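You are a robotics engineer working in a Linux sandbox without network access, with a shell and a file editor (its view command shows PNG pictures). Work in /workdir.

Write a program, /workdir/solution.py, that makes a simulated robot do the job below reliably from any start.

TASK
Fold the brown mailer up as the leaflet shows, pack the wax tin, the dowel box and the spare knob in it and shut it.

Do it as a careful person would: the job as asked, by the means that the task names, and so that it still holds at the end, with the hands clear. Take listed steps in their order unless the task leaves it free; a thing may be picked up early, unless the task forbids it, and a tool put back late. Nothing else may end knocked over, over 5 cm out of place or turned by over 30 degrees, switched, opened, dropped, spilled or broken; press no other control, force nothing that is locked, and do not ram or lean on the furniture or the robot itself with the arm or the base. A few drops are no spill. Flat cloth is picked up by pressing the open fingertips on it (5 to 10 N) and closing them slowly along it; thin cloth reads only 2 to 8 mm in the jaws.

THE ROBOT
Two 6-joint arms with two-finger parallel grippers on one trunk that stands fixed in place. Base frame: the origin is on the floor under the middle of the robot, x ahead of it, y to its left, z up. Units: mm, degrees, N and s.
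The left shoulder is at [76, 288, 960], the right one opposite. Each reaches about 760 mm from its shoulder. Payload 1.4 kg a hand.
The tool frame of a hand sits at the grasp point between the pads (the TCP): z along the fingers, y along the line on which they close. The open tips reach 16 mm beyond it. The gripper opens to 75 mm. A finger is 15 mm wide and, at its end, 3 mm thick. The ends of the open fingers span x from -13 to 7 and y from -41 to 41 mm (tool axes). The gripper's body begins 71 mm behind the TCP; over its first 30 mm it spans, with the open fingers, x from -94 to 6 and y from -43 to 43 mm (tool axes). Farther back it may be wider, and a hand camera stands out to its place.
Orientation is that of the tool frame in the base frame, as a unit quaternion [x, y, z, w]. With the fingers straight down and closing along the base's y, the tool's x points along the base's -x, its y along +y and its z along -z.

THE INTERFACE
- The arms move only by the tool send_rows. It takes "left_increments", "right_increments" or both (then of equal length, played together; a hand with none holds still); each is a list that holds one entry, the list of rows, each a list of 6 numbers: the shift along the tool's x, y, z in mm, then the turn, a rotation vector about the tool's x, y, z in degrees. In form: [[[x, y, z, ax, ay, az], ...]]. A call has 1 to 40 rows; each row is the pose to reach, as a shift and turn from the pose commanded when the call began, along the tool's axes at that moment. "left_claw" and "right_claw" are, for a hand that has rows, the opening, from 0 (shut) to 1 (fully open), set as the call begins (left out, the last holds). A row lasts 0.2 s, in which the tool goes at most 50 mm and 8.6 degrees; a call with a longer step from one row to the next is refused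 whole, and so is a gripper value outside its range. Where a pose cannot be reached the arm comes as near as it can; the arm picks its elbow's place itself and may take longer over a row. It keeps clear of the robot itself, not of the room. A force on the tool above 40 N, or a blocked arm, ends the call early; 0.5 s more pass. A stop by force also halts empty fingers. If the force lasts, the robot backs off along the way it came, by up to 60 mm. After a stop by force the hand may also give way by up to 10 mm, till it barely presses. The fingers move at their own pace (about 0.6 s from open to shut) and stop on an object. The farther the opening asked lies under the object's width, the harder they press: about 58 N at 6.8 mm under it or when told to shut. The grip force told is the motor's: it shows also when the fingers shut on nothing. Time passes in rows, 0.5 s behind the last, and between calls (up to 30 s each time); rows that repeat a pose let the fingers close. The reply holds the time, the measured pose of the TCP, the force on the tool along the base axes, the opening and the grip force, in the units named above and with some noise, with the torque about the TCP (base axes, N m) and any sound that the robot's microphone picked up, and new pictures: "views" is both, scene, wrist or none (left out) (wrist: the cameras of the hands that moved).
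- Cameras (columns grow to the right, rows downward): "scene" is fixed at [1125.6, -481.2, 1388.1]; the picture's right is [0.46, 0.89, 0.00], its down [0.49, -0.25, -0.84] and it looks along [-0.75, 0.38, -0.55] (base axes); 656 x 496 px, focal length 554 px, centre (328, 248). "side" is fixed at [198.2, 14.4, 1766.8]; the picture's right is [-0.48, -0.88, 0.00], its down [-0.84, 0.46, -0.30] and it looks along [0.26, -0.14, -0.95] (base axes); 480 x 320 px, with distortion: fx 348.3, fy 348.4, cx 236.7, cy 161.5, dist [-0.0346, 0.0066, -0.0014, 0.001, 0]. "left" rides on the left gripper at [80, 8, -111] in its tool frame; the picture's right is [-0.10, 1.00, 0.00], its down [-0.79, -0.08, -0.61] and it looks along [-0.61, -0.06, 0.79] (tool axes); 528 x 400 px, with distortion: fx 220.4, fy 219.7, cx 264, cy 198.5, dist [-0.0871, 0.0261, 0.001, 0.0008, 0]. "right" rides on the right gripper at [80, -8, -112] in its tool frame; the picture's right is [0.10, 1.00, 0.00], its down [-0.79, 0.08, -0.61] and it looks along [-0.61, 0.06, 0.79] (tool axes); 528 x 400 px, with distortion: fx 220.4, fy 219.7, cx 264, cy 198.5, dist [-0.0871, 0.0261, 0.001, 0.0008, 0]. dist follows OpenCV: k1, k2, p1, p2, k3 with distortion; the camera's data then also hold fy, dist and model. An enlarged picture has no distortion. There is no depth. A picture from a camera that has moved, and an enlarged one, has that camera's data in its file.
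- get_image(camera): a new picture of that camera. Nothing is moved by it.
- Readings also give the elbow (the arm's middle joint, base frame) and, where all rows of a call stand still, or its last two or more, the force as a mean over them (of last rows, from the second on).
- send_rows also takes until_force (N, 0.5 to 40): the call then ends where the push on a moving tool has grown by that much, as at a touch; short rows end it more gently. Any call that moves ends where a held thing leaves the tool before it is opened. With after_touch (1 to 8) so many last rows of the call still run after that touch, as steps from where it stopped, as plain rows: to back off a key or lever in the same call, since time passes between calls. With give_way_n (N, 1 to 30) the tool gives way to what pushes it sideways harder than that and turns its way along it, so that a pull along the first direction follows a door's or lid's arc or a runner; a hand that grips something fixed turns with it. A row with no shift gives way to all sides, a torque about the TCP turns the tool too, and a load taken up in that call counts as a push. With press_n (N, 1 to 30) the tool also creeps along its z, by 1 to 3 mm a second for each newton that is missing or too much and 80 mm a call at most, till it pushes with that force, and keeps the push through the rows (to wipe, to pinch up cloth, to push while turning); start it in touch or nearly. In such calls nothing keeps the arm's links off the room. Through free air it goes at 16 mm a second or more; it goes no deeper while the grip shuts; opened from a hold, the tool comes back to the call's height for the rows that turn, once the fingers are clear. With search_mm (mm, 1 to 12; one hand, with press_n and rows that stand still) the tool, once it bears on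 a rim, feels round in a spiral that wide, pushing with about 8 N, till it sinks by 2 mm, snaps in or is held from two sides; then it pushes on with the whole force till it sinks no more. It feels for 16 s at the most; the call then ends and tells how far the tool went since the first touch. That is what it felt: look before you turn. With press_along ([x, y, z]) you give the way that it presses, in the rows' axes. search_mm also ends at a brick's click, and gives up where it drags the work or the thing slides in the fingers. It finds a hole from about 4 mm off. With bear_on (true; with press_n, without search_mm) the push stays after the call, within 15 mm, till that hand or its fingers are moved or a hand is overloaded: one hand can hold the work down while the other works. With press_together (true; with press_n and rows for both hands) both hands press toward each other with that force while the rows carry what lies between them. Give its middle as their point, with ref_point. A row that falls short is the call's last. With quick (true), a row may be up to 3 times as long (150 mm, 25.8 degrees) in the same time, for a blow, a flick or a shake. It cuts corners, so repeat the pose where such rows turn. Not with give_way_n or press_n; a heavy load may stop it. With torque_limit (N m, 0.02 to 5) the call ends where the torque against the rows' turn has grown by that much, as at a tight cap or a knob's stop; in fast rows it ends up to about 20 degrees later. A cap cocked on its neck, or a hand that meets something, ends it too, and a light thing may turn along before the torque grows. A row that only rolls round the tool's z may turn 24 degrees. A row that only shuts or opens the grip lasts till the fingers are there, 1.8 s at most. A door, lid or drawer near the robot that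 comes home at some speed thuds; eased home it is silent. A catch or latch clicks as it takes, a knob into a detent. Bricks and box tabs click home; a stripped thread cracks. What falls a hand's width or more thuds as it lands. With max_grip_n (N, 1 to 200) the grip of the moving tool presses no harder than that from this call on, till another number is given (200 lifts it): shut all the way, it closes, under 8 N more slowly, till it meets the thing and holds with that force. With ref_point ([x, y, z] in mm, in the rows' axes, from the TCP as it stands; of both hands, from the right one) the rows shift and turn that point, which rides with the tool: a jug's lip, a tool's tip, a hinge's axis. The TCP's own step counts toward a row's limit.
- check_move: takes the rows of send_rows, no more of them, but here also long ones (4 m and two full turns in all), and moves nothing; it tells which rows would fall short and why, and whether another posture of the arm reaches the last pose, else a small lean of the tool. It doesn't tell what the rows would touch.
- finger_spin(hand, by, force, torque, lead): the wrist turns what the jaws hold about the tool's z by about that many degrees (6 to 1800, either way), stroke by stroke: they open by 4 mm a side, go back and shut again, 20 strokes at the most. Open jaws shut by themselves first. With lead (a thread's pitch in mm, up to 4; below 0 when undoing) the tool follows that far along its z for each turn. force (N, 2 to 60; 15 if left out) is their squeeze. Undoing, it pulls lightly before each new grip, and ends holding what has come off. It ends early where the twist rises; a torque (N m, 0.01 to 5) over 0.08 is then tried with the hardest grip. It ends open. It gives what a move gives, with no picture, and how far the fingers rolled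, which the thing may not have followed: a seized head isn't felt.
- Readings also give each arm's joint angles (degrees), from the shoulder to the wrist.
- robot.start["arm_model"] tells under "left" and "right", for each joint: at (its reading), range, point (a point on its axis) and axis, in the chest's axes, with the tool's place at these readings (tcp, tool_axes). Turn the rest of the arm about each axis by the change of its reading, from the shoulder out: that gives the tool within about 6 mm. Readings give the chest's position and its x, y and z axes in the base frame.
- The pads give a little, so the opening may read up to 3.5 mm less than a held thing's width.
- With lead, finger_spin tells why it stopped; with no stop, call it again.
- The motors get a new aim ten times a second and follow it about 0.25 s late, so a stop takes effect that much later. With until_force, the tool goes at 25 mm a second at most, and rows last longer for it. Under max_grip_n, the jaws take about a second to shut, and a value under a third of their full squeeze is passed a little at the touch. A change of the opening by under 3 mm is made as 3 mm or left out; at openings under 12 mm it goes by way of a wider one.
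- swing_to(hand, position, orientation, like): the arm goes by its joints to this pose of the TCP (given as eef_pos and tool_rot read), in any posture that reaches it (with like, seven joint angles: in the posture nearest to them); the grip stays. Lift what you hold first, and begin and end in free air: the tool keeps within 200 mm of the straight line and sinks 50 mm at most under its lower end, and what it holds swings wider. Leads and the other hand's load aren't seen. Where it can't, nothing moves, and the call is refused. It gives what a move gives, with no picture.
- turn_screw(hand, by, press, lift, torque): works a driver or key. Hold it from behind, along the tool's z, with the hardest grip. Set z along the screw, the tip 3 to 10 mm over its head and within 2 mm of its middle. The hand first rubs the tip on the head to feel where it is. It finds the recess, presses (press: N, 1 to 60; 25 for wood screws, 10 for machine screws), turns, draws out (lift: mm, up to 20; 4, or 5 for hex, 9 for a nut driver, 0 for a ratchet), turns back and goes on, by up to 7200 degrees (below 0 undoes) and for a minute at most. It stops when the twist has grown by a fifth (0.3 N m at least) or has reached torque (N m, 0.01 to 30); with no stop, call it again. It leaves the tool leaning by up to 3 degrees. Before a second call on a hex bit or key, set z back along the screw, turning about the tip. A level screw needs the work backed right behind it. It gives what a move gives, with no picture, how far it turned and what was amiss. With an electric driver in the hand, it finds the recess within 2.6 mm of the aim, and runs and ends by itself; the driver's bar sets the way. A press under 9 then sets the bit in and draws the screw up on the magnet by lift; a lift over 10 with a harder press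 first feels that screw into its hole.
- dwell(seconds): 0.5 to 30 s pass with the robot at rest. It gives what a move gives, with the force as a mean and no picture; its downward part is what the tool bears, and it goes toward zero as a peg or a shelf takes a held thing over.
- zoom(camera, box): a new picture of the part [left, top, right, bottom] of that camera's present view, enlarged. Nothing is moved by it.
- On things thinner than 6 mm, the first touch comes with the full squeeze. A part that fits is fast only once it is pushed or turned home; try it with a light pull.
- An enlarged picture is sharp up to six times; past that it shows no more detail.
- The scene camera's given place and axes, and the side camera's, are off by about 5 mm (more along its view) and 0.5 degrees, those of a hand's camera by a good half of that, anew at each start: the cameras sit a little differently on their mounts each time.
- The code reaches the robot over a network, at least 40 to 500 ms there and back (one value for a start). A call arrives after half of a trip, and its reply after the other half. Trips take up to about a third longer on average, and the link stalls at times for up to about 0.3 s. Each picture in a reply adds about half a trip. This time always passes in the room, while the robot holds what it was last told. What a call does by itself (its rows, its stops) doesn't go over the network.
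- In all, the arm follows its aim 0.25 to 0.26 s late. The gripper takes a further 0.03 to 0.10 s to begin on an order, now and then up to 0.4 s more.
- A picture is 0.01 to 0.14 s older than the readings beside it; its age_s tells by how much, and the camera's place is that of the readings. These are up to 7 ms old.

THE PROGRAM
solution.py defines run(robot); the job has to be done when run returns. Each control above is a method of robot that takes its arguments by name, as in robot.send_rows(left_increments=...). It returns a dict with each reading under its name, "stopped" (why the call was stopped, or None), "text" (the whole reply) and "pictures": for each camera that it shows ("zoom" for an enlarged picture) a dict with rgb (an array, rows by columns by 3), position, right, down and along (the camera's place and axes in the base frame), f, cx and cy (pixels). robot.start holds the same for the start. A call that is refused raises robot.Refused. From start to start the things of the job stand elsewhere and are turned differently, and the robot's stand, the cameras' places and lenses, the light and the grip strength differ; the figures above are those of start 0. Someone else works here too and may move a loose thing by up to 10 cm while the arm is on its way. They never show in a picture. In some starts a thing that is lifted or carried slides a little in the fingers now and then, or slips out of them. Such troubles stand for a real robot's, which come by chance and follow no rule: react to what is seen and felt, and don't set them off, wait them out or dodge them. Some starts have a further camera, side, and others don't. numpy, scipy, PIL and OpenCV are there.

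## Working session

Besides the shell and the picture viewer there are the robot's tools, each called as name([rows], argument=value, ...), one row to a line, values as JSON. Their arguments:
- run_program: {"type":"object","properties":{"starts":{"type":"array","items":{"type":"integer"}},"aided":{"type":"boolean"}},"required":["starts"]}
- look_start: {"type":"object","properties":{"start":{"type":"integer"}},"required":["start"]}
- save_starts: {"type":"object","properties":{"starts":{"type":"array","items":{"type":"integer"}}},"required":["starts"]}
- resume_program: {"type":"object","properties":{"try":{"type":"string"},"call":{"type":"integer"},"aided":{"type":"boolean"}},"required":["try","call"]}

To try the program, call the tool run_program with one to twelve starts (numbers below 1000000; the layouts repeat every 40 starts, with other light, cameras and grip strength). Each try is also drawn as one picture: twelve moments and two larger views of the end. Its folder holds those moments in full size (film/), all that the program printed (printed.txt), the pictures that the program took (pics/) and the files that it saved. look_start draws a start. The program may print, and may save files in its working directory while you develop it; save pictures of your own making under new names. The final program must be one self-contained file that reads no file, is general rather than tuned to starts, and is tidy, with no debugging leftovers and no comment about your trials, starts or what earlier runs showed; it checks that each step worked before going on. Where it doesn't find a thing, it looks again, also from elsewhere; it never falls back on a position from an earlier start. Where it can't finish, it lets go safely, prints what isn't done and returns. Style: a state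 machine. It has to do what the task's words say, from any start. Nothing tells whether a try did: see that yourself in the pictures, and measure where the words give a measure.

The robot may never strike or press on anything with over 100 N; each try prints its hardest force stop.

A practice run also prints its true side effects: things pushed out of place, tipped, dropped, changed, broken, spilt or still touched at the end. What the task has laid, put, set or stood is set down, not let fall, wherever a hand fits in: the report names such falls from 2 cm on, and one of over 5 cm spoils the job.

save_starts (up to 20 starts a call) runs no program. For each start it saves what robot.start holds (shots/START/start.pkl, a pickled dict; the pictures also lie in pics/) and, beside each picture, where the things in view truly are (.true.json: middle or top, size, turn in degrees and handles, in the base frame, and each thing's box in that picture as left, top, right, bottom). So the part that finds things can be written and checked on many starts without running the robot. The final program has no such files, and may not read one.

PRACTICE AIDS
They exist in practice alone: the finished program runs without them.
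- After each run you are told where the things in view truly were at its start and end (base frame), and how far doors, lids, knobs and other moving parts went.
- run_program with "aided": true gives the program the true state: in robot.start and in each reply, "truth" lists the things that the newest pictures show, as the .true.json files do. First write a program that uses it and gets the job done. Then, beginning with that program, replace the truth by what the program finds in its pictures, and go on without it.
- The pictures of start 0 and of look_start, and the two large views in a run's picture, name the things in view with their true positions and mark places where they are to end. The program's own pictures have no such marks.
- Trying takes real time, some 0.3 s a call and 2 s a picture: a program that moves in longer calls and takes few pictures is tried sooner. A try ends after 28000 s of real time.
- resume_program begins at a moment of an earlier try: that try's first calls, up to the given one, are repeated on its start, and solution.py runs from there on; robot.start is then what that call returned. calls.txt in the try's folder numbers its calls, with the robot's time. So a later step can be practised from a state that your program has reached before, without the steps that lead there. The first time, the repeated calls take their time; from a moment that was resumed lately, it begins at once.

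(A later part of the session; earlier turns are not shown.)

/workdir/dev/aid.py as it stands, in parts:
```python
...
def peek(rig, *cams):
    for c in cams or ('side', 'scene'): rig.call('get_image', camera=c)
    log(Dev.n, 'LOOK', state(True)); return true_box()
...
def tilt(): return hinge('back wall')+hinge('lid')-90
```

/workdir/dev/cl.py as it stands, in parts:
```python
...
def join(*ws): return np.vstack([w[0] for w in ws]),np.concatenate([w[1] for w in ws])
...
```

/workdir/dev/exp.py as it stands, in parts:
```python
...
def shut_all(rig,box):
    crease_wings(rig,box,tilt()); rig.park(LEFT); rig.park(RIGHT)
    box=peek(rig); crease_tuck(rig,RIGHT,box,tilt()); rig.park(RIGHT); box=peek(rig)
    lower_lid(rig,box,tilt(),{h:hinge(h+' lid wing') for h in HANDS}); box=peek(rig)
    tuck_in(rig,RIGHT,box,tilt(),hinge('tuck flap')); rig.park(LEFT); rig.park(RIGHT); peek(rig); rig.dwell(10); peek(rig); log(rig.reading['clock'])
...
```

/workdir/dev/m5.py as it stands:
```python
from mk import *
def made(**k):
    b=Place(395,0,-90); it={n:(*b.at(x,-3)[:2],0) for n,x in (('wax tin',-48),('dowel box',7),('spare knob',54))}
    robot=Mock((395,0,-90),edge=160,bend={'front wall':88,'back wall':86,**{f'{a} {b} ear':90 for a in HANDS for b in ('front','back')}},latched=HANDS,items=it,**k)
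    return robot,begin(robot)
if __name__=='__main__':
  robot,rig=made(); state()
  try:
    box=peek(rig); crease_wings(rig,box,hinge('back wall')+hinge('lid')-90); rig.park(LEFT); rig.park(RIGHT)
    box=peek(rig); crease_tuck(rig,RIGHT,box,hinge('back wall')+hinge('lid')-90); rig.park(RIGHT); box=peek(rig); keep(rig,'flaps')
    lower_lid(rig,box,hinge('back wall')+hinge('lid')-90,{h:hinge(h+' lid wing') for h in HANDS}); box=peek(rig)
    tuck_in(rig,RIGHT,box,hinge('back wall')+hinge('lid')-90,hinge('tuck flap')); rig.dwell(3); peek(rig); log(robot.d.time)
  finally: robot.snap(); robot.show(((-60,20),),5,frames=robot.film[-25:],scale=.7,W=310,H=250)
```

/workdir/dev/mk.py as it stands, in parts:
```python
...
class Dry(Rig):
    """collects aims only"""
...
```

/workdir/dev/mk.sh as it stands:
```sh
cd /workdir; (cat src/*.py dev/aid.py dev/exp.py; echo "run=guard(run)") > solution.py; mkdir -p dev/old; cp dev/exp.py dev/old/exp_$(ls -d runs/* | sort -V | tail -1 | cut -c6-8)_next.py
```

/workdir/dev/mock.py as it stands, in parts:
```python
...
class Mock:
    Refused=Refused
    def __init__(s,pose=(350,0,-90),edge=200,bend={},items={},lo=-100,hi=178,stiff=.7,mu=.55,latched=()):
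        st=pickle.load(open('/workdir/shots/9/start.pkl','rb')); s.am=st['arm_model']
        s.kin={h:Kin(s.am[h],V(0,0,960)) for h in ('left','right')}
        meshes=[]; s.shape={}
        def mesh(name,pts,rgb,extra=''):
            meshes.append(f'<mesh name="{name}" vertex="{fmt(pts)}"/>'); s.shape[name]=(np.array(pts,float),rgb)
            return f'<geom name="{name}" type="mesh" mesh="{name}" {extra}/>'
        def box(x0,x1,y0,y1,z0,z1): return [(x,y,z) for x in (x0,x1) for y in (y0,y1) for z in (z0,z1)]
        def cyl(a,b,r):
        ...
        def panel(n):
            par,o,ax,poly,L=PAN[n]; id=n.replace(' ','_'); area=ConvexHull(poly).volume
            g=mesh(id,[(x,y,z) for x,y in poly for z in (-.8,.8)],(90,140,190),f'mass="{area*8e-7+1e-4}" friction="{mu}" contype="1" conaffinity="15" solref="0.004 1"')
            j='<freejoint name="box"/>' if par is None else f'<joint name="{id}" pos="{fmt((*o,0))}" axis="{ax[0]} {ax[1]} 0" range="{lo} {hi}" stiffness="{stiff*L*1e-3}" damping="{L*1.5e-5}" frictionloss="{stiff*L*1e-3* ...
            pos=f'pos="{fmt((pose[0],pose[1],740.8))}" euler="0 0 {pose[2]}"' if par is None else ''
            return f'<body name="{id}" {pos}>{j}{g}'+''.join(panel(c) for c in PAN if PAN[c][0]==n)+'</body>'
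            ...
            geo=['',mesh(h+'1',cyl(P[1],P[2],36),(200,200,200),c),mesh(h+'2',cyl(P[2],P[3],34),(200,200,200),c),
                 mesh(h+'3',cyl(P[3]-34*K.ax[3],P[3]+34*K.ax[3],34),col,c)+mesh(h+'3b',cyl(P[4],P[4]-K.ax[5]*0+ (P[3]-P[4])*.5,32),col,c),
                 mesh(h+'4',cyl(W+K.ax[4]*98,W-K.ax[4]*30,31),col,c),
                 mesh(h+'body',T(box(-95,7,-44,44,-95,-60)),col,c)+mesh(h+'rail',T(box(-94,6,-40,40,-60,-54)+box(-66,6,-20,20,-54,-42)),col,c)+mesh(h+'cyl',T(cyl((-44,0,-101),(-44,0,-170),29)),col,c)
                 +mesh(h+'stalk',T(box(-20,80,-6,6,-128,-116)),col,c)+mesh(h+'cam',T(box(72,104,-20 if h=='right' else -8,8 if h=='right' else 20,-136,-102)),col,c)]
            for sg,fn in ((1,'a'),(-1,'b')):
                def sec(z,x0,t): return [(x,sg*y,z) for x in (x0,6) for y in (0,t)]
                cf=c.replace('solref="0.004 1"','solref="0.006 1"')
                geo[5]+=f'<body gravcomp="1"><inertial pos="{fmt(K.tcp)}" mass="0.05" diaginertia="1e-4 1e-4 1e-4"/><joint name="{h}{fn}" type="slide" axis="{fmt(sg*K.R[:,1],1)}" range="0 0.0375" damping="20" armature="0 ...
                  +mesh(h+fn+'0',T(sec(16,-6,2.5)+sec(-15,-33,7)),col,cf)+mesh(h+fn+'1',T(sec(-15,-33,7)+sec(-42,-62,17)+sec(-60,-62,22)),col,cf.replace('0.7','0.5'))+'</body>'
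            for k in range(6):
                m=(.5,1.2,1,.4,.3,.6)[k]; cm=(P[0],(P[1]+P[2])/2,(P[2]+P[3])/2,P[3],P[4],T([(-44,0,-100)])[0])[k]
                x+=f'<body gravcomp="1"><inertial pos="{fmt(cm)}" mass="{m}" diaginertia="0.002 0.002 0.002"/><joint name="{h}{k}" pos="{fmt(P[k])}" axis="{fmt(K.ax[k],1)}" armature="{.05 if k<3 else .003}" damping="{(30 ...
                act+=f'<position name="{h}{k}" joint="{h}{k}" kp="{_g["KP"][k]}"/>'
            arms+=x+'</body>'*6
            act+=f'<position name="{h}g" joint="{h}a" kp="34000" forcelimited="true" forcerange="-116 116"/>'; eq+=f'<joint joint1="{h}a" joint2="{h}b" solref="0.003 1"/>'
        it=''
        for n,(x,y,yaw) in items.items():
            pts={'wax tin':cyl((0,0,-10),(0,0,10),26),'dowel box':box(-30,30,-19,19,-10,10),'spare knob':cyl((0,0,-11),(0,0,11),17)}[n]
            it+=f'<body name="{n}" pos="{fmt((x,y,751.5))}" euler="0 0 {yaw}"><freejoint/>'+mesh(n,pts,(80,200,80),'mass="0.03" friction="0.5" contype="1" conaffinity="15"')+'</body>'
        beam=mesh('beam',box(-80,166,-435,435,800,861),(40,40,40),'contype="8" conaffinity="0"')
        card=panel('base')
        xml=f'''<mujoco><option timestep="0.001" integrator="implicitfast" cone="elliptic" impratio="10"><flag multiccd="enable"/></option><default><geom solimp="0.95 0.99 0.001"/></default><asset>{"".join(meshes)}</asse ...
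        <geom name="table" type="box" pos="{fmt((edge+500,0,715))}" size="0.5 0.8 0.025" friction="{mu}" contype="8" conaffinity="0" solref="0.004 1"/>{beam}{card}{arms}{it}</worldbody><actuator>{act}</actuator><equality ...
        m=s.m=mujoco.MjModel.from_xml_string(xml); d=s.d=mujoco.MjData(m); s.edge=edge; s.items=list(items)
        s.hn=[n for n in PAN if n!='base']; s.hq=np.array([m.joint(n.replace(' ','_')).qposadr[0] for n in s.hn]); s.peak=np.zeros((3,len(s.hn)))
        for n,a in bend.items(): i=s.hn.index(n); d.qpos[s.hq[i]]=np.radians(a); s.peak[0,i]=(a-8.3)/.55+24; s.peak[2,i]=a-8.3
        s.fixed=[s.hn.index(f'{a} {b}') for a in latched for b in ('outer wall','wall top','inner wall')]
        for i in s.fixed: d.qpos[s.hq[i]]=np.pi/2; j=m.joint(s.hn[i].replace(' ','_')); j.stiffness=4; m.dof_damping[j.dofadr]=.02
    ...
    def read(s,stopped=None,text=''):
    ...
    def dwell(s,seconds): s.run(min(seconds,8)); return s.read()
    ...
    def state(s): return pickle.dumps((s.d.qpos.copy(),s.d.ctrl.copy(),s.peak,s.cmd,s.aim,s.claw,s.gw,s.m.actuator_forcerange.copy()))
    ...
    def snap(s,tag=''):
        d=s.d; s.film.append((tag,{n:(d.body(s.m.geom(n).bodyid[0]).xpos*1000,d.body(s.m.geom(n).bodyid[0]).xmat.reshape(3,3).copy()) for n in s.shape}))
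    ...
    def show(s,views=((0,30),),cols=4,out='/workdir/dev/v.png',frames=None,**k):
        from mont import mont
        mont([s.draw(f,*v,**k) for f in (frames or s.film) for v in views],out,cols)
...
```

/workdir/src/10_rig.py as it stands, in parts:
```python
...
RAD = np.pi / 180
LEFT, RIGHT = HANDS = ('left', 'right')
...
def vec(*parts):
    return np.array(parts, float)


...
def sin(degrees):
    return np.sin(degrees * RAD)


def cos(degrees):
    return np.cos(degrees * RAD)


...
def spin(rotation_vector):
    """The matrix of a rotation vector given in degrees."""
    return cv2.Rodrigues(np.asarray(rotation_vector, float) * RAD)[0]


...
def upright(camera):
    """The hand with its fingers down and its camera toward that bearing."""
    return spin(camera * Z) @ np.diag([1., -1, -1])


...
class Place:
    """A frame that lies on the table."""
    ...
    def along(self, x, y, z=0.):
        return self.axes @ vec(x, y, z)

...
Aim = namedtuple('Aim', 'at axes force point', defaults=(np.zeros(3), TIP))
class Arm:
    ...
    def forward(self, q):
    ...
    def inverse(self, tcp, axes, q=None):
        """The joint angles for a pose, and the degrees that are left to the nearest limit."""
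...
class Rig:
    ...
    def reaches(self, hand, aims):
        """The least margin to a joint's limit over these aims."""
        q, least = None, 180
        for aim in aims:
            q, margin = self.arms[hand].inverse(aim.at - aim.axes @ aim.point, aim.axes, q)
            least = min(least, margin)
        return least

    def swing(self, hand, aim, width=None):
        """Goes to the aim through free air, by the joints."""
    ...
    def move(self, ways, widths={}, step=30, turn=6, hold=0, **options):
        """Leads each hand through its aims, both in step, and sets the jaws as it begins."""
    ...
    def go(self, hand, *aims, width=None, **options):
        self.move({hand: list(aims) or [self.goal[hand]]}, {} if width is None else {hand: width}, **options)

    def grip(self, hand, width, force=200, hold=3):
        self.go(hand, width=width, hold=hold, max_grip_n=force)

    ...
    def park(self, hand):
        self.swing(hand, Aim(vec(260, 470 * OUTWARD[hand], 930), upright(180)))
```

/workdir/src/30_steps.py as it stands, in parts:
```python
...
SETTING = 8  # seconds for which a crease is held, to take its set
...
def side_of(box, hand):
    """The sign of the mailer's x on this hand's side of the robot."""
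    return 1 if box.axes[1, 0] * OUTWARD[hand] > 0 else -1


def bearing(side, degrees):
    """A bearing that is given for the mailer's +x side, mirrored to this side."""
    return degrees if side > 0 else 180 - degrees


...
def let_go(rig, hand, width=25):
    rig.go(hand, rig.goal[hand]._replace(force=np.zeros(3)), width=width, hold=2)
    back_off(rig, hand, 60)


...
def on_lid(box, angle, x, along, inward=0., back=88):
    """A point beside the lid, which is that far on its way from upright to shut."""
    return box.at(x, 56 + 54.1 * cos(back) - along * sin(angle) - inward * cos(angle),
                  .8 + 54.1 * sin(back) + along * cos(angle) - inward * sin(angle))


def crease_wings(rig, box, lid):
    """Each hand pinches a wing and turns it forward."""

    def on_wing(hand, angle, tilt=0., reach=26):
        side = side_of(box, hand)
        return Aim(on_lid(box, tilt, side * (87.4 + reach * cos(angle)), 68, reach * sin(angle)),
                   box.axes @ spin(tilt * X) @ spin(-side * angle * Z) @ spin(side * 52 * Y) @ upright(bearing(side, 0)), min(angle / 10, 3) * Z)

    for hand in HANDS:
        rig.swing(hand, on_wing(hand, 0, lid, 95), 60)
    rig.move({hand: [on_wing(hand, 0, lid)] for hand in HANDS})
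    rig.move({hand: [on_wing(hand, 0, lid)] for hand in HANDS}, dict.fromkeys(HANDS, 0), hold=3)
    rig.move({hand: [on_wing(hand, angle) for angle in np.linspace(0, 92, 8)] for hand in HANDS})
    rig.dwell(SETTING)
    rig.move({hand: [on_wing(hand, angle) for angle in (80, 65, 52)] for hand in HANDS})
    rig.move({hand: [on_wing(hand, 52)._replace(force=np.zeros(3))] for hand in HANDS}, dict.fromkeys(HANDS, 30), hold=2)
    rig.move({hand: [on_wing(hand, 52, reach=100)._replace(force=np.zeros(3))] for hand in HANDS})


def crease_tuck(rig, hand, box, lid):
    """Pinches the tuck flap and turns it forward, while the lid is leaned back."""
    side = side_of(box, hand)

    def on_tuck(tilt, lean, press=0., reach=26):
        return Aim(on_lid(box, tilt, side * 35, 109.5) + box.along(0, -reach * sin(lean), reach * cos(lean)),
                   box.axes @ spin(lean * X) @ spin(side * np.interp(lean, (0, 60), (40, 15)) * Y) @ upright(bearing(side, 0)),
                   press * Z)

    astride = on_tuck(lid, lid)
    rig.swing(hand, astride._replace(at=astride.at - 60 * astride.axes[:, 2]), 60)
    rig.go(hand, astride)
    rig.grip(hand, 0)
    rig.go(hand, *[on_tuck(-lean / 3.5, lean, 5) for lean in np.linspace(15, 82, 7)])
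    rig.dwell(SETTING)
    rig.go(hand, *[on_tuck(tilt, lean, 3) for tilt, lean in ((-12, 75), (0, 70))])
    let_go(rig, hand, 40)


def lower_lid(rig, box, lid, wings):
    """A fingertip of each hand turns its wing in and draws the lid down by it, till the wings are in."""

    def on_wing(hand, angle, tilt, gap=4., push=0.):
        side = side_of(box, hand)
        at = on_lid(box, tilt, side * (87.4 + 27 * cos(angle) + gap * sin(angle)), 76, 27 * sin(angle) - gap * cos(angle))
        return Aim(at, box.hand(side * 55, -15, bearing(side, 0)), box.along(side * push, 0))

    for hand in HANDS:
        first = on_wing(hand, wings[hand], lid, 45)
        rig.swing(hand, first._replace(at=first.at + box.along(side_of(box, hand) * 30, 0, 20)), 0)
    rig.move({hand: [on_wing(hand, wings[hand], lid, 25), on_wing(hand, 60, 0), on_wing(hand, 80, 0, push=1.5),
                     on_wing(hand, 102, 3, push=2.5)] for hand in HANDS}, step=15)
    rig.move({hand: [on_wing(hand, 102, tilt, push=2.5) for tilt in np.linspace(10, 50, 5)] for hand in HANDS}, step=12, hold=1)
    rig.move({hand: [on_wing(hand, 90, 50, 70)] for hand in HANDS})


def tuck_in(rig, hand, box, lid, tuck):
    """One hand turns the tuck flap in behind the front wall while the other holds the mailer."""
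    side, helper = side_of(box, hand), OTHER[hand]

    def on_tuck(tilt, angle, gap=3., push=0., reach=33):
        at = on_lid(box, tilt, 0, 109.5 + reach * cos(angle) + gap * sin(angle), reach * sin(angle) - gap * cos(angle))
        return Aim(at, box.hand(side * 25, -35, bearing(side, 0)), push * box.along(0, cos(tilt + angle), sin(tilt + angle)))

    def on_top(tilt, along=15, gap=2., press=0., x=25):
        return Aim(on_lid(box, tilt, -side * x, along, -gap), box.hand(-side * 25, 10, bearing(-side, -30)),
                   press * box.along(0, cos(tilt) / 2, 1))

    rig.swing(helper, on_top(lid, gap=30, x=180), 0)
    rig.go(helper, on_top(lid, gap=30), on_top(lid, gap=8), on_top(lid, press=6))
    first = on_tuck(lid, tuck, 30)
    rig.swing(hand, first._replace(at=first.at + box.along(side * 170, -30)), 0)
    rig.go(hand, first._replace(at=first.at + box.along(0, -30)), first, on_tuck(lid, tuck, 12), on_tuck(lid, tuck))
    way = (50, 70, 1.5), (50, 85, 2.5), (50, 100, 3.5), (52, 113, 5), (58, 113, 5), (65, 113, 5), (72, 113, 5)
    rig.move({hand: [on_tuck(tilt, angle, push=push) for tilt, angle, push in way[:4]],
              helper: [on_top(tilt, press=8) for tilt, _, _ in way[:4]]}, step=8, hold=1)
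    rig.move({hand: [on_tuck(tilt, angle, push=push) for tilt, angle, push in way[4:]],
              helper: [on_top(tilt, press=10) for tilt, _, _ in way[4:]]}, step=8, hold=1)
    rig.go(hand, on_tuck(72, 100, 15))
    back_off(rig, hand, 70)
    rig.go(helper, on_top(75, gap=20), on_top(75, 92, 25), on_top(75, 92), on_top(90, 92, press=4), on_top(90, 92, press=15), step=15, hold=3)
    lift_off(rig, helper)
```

View /workdir/dev/v.png

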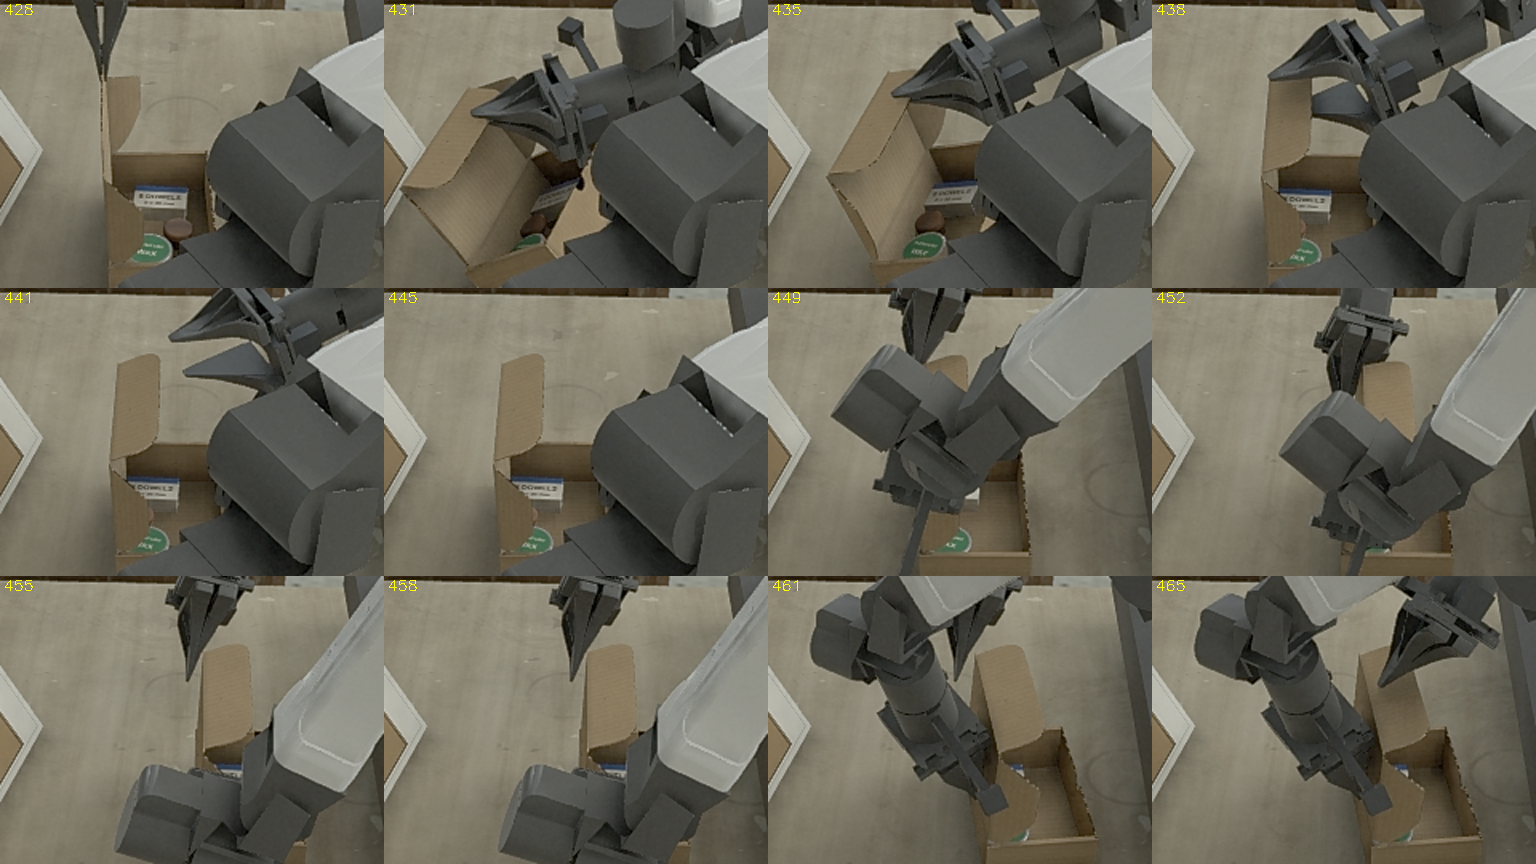

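```bash
cd /workdir; python3 - <<'E'
s=open('dev/mock.py').read()
s=s.replace("mu=.55,latched=()):","mu=.55,latched=(),rho=5e-7,fmu=.4,kg=.012):").replace("area*8e-7","area*rho").replace('mass="0.03" friction="0.5"',"mass=\"%g\" friction=\"0.5\"").replace("""contype="1" conaffinity="15"')+'</body>'
        beam""","""contype="1" conaffinity="15"'%kg)+'</body>'
        beam""")
s=s.replace("""+mesh(h+fn+'0',T(sec(16,-6,2.5)+sec(-15,-33,7)),col,cf)+mesh(h+fn+'1',T(sec(-15,-33,7)+sec(-42,-62,17)+sec(-60,-62,22)),col,cf.replace('0.7','0.5'))+'</body>'""",
"""+mesh(h+fn+'0',T(np.array(sec(16,-6,2.3)+sec(-15,-33,6.8))+(0,sg*.2,0)),col,lowf)+mesh(h+fn+'1',T(np.array(sec(-15,-33,6.8)+sec(-42,-62,17)+sec(-60,-62,22))+(0,sg*.2,0)),col,lowf)+mesh(h+'p'+fn+'0',T([(x,sg*y,z) for x,z in ((-5.5,15.5),(5.5,15.5),(5.5,-15),(-32,-15)) for y in (0,1.5)]),col,cf.replace('0.7','1.1'))+'</body>'""")
s=s.replace("""                geo[5]+=f'<body gravcomp""","""                lowf=cf.replace('0.7',str(fmu))+' priority="1"'
                geo[5]+=f'<body gravcomp""")
open('dev/mock.py','w').write(s)

s=open('src/30_steps.py').read()
a=s.index('def crease_wings'); b=s.index('def tuck_in')
s=s[:a]+'''def crease_tuck(rig, hand, box, lid):
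    """Pinches the tuck flap and turns it forward."""
    side = side_of(box, hand)

    def on_tuck(tilt, lean, press=0., reach=26, x=35):
        return Aim(on_lid(box, tilt, side * x, 109.5) + box.along(0, -reach * sin(lean), reach * cos(lean)),
                   box.axes @ spin(lean * X) @ spin(side * 25 * Y) @ upright(bearing(side, 0)), press * Z)

    rig.swing(hand, on_tuck(lid, lid + 15, reach=45, x=150), 60)
    rig.go(hand, on_tuck(lid, lid + 5, reach=35, x=100), on_tuck(lid, lid))
    rig.grip(hand, 0, 30, hold=5)
    rig.go(hand, *[on_tuck(lid - lean / 16, lean, 3) for lean in np.linspace(15, 82, 7)])
    rig.dwell(SETTING)
    rig.go(hand, *[on_tuck(lid, lean, 2) for lean in (70, 52)])
    let_go(rig, hand, 30)


def lower_lid(rig, box, lid):
    """Each hand turns a wing in and draws the lid down by it, till the wings stand inside the walls."""

    def on_wing(hand, angle, tilt, heading, width=0, gap=0., push=0., reach=28):
        side = side_of(box, hand)
        at = on_lid(box, tilt, side * (87.4 + reach * cos(angle) + gap * sin(angle)), 70,
                    reach * sin(angle) - gap * cos(angle))
        axes = box.axes @ spin(tilt / 3 * X) @ spin(-side * heading * Z) @ spin(side * 54 * Y) @ upright(bearing(side, 0))
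        return Aim(at, axes, box.along(side * push, 0), vec(0, -side * width / 2, 16))

    def both(*stages, **options):
        rig.move({hand: [on_wing(hand, *stage) for stage in stages] for hand in HANDS}, **options)

    for hand in HANDS:
        rig.swing(hand, on_wing(hand, 0, lid, 0, reach=95), 60)
    both((0, lid, 0))
    both((0, lid, 0), widths=dict.fromkeys(HANDS, 0), hold=5, max_grip_n=20)
    both(*[(angle, 0, angle) for angle in (15, 30, 45, 58)])
    both((60, 0, 55, 24, 1, 1), (70, 0, 35, 24, 2, 1.5), (85, 0, 15, 24, 4, 2), (102, 2, 5, 24, 4, 2.5),
         widths=dict.fromkeys(HANDS, 24), max_grip_n=200, step=10)
    both(*[(102, tilt, 5, 24, 4, 2.5) for tilt in np.linspace(10, 52, 5)], step=12, hold=1)
    both((90, 52, 5, 24, 70))


'''+s[b:]
open('src/30_steps.py','w').write(s)
s=open('dev/exp.py').read()
a=s.index("    crease_wings"); b=s.index("    tuck_in")
s=s[:a]+"    crease_tuck(rig,RIGHT,box,tilt()); rig.park(RIGHT); box=peek(rig); lower_lid(rig,box,tilt()); box=peek(rig)\n"+s[b:]
open('dev/exp.py','w').write(s)
E
cd dev; cat > m7.py <<'E'
from m5 import *
exec(open('exp.py').read())
robot,rig=made(**eval('dict(%s)'%' '.join(sys.argv[1:]))); state()
try: shut_all(rig,peek(rig))
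finally: robot.snap(); robot.show(((-70,25),),5,frames=robot.film[-20:],scale=.8,W=310,H=250)
E
python3 m7.py | cut -c1-170
```

```text
2 LOOK 395,0,740,-89 fw=88 bw=85 rfe=90 rbe=90 row=90 rwt=90 riw=90 lfe=90 lbe=90 low=90 lwt=90 liw=90
4 crease_tuc.go r w60 e[0 0 0] F[-7 -4 -3] 395,0,740,-90
5 crease_tuc.grip r w1 e[1 0 0] F[0 0 0] 395,0,740,-89 lid=2
6 crease_tuc.go r w1 e[ 0 -1  0] F[0 0 4] 394,0,742,-89 bw=82 lid=4 tf=88
8 crease_tuc.go r w1 e[-1  0 -1] F[0 0 2] 393,0,740,-88 lid=7 tf=53
9 crease_tuc.let_go r w30 e[0 0 0] F[0 0 0] 393,0,740,-88 tf=50
10 crease_tuc.let_go r w30 e[0 0 0] F[3 1 0] 393,0,740,-88
13 LOOK 393,0,740,-88 fw=87 bw=82 lid=7 tf=50 rfe=90 rbe=90 row=90 rwt=90 riw=90 lfe=90 lbe=90 low=90 lwt=90 liw=90
16 both.move l w60 e[0 0 0] F[2 1 0] r w60 e[0 0 0] F[ 2 -1  0] 393,0,740,-88
17 both.move l w1 e[1 0 0] F[0 0 0] r w1 e[1 0 0] F[0 0 0] 392,-1,740,-88 bw=84
18 both.move l w1 e[0 0 0] F[2 1 0] r w1 e[1 0 0] F[ 2 -1  0] 390,-1,740,-88 rlw=58 llw=58
19 both.move l w24 e[ 1  2 -1] F[-3  3  1] r w24 e[ 1 -2 -1] F[-2 -3  1] 390,-1,740,-88 bw=87 rlw=101 llw=101
20 both.move l w24 e[-1 -5  5] F[0 1 1] r w24 e[-1  5  4] F[ 0 -1  1] 390,-1,740,-88 bw=82 lid=3 rlw=55 llw=54
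21 both.move l w24 e[0 0 0] F[ 0 -2 -2] r w24 e[0 0 0] F[ 0  2 -2] 390,-1,740,-88
23 LOOK 390,-1,740,-88 fw=86 bw=82 lid=3 tf=49 rfe=89 rbe=89 rlw=55 row=90 rwt=90 riw=90 lfe=89 lbe=89 llw=54 low=90 lwt=90 liw=90
   text  touch left_lid_wing|leftbody
25 tuck_in.go l w-0 e[-12   8  -4] F[ 5 -1  0] 371,-40,740,-91 bw=91 lid=7
   text  touch left_lid_wing|leftbody
   text  touch left_lid_wing|leftbody near 14 leftbody|rightb0
27 tuck_in.go r w0 e[0 0 0] F[2 1 0] 371,-40,740,-91
   text  touch left_lid_wing|leftbody near 21 leftbody|rightb0
28 tuck_in.move r w-0 e[16  4 15] F[0 0 2] l w0 e[-9  9 -6] F[ 1 -1  0] 369,-40,740,-89 lid=50 rlw=14 llw=14
29 tuck_in.move r w-0 e[23  8 23] F[ 0 -1  4] l w0 e[-3 10 -9] F[1 0 0] 368,-40,740,-89 lid=70 rlw=-2 llw=-2
   text  near 11 right4|beam
30 tuck_in.go r w-0 e[7 4 7] F[3 1 1] 359,-39,740,-86 lid=85 rlw=-12 llw=-12
   text  near 16 right4|beam
31 tuck_in.back_off r w-0 e[1 1 1] F[ 2  1 -1] 359,-39,740,-86 lid=56 rlw=2 llw=2
32 tuck_in.go l w-0 e[-1  0  2] F[-1  3 19] 359,-39,740,-86 lid=88 tf=21 rlw=-14 llw=-14
33 tuck_in.lift_off l w0 e[0 0 0] F[ 0  0 -1] 359,-39,740,-86 lid=59 tf=38 rlw=-1 llw=-1
37 LOOK 359,-39,740,-86 fw=86 bw=91 lid=49 tf=39 rfe=89 rbe=89 rlw=5 row=90 rwt=90 riw=90 lfe=89 lbe=89 llw=5 low=90 lwt=90 liw=90
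40 LOOK 359,-39,740,-86 fw=85 bw=90 lid=48 tf=39 rfe=89 rbe=89 rlw=5 row=90 rwt=90 riw=90 lfe=89 lbe=89 llw=5 low=90 lwt=90 liw=90
86.90000000005088
```

```bash
cd /workdir; python3 - <<'E'
s=open('src/30_steps.py').read()
s=s.replace('''    both(*[(angle, 0, angle) for angle in (15, 30, 45, 58)])
    both((60, 0, 55, 24, 1, 1), (70, 0, 35, 24, 2, 1.5), (85, 0, 15, 24, 4, 2), (102, 2, 5, 24, 4, 2.5),
         widths=dict.fromkeys(HANDS, 24), max_grip_n=200, step=10)
    both(*[(102, tilt, 5, 24, 4, 2.5) for tilt in np.linspace(10, 52, 5)], step=12, hold=1)
''','''    both(*[(0, tilt, 0) for tilt in np.linspace(10, 76, 7)])
    rig.dwell(SETTING)
    both(*[(0, tilt, 0) for tilt in np.linspace(66, 14, 6)], *[(angle, 14, angle) for angle in (15, 30, 45, 58)])
    both((60, 14, 55, 24, 1, 1), (70, 14, 35, 24, 2, 1.5), (85, 14, 15, 24, 4, 2), (102, 16, 5, 24, 4, 2.5),
         widths=dict.fromkeys(HANDS, 24), max_grip_n=200, step=10)
    for tilt in np.linspace(25, 52, 4): both((102, tilt, 5, 24, 4, 2.5), step=12)
''').replace("box.axes @ spin(tilt / 3 * X) @ spin(-side * heading","box.axes @ spin((min(tilt, 25) if width else tilt) * X) @ spin(-side * heading")
open('src/30_steps.py','w').write(s)
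E
cd dev; python3 m7.py | cut -c1-170 | tail -n +9
```

```text
16 both.move l w60 e[0 0 0] F[2 1 0] r w60 e[0 0 0] F[ 2 -1  0] 393,0,740,-88
17 both.move l w1 e[1 0 0] F[0 0 0] r w1 e[1 0 0] F[1 0 0] 392,-1,740,-88 bw=85 lid=4Traceback (most recent call last):
  File "/workdir/dev/m7.py", line 4, in <module>
    try: shut_all(rig,peek(rig))
         ~~~~~~~~^^^^^^^^^^^^^^^
  File "<string>", line 13, in shut_all
  File "all", line 650, in lower_lid
  File "all", line 644, in both
  File "all", line 248, in move
  File "all", line 160, in command
mk.Trouble: a hand cannot reach [377. 127. 828.]
```

```bash
cd /workdir/dev; cat > m6.py <<'E'
from mk import *
d=Dry()
for bx,yaw in ((375,-90),(395,-90),(415,-90),(395,-97)):
  box=Place(bx,0,yaw)
  for out in (35,45,54,65):
    r=[]
    for t in (0,20,40,50,60,70,80):
      r.append(min(d.reaches(h,[Aim(on_lid(box,t,side_of(box,h)*115,70),box.axes@spin(t*X)@spin(side_of(box,h)*out*Y)@upright(bearing(side_of(box,h),0)))]) for h in HANDS))
    print(bx,yaw,out,*['%4.0f'%x for x in r])
h=LEFT;t=70;s=side_of(box,h);box=Place(395,0,-90);a=Aim(on_lid(box,t,s*115,70),box.axes@spin(t*X)@spin(s*54*Y)@upright(bearing(s,0)))
print(d.arms[h].inverse(a.at-a.axes@a.point,a.axes)[0]/RAD,d.arms[h].limits.T/RAD)
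E
python3 m6.py
```

```text
375 -90 35   43   48   23   13    6  -26  -50
375 -90 45   44   45   20   11    1  -32  -54
375 -90 54   35   39   20   11   -3  -33  -53
375 -90 65   24   26   22   15   -3  -28  -46
395 -90 35   40   50   27   17   10  -20  -44
395 -90 45   44   47   25   15    6  -25  -47
395 -90 54   35   39   25   16    3  -25  -45
395 -90 65   24   26   27   19    3  -21  -39
415 -90 35   37   49   31   21   14  -14  -38
415 -90 45   42   46   29   20   10  -18  -40
415 -90 54   35   39   29   21    8  -18  -38
415 -90 65   24   26   28   24    8  -14  -32
395 -97 35   32   41   23   14    9  -20  -43
395 -97 45   34   37   20   11   -0  -30  -51
395 -97 54   33   33   18   10   -8  -35  -53
395 -97 65   23   23   18   12  -13  -35  -50
[  18.2   53.4  163.9 -112.7   53.4  -82.4] [[-148.  -88.    2.  -88.    2. -118.]
 [ 173.  118.  175.   88.  178.  118.]]
```

```bash
cd /workdir; sed -i 's/np.linspace(10, 76, 7)/np.linspace(10, 52, 5)/; s/np.linspace(66, 14, 6)/np.linspace(42, 14, 4)/' src/30_steps.py; cd dev; python3 m7.py | cut -c1-170 | tail -n +11
```

```text
18 both.move l w1 e[1 0 2] F[1 1 3] r w1 e[2 0 2] F[ 1 -2  3] 399,-1,741,-88 bw=91 lid=50
20 both.move l w1 e[0 0 1] F[1 2 1] r w1 e[1 0 1] F[ 1 -2  2] 390,-1,740,-88 bw=84 lid=20 rlw=58 llw=58
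21 both.move l w25 e[16 13  1] F[-5 14  9] r w25 e[ 16 -13   1] F[ -4 -14   9] 391,-1,745,-88 bw=85 lid=29 rlw=60 llw=59
22 both.move l w25 e[19 13  7] F[-3 16 11] r w25 e[ 20 -13   6] F[ -3 -16  11] 391,-1,741,-88
23 both.move l w25 e[27 13 14] F[-1 17  5] r w25 e[ 28 -12  14] F[ -1 -13  11] 392,-1,740,-88 bw=83 lid=30
24 both.move l w25 e[35 13 22] F[-4 18 13] r w25 e[ 36 -12  22] F[ -4 -18  14] 393,-1,740,-88
25 both.move l w25 e[42 13 30] F[-1 16 12] r w25 e[ 43 -12  29] F[  0 -16  12] 393,-1,740,-88 lid=32 rlw=57 llw=56
26 both.move l w24 e[0 0 0] F[ 0 -2 -2] r w24 e[0 0 0] F[ 0  2 -2] 350,-1,740,-88 bw=86 lid=29 tf=49 rlw=34 llw=34
28 LOOK 350,-1,740,-88 fw=86 bw=86 lid=29 tf=49 rfe=89 rbe=89 rlw=34 row=90 rwt=90 riw=90 lfe=89 lbe=89 llw=34 low=90 lwt=90 liw=90
30 tuck_in.go l w-0 e[-7  6 -4] F[ 4 -1  1] 343,-1,740,-86 bw=91 rlw=31 llw=31
32 tuck_in.go r w0 e[0 0 0] F[ 1 -1  1] 342,-1,740,-86
33 tuck_in.move r w-0 e[11  0  9] F[-1  0  1] l w-0 e[-5  9 -5] F[2 0 3] 344,-1,740,-84 lid=61 rlw=-0 llw=-0
   text  near 3 right4|beam
34 tuck_in.move r w-0 e[18  5 17] F[ 0 -1  2] l w-0 e[-1  9 -3] F[0 2 9] 344,0,740,-84 lid=79 rlw=-9 llw=-9
   text  near 1 right4|beam
35 tuck_in.go r w-0 e[7 4 7] F[3 1 1] 343,0,740,-84 lid=86 tf=44 rlw=-13 llw=-13
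   text  near 14 right4|beam
36 tuck_in.back_off r w0 e[0 0 0] F[ 2  2 -1] 343,0,740,-85 lid=65 rlw=-4 llw=-4
   text  near 18 rightbody|beam
37 tuck_in.go l w-0 e[-1  1  1] F[ 0  1 18] 331,1,740,-79 lid=88 tf=12 rlw=-14 llw=-14
   text  near 21 rightbody|beam
38 tuck_in.lift_off l w0 e[0 0 0] F[ 0  0 -1] 331,1,740,-79 lid=58 tf=38 rlw=-0 llw=-0
   text  near 21 rightbody|beam
   text  near 24 rightbody|beam
42 LOOK 331,1,740,-79 fw=85 bw=91 lid=49 tf=39 rfe=89 rbe=89 rlw=4 row=90 rwt=90 riw=90 lfe=89 lbe=89 llw=4 low=90 lwt=90 liw=90
45 LOOK 331,1,740,-79 fw=85 bw=90 lid=49 tf=39 rfe=89 rbe=89 rlw=4 row=90 rwt=90 riw=90 lfe=89 lbe=89 llw=4 low=90 lwt=90 liw=90
97.5000000001015
```

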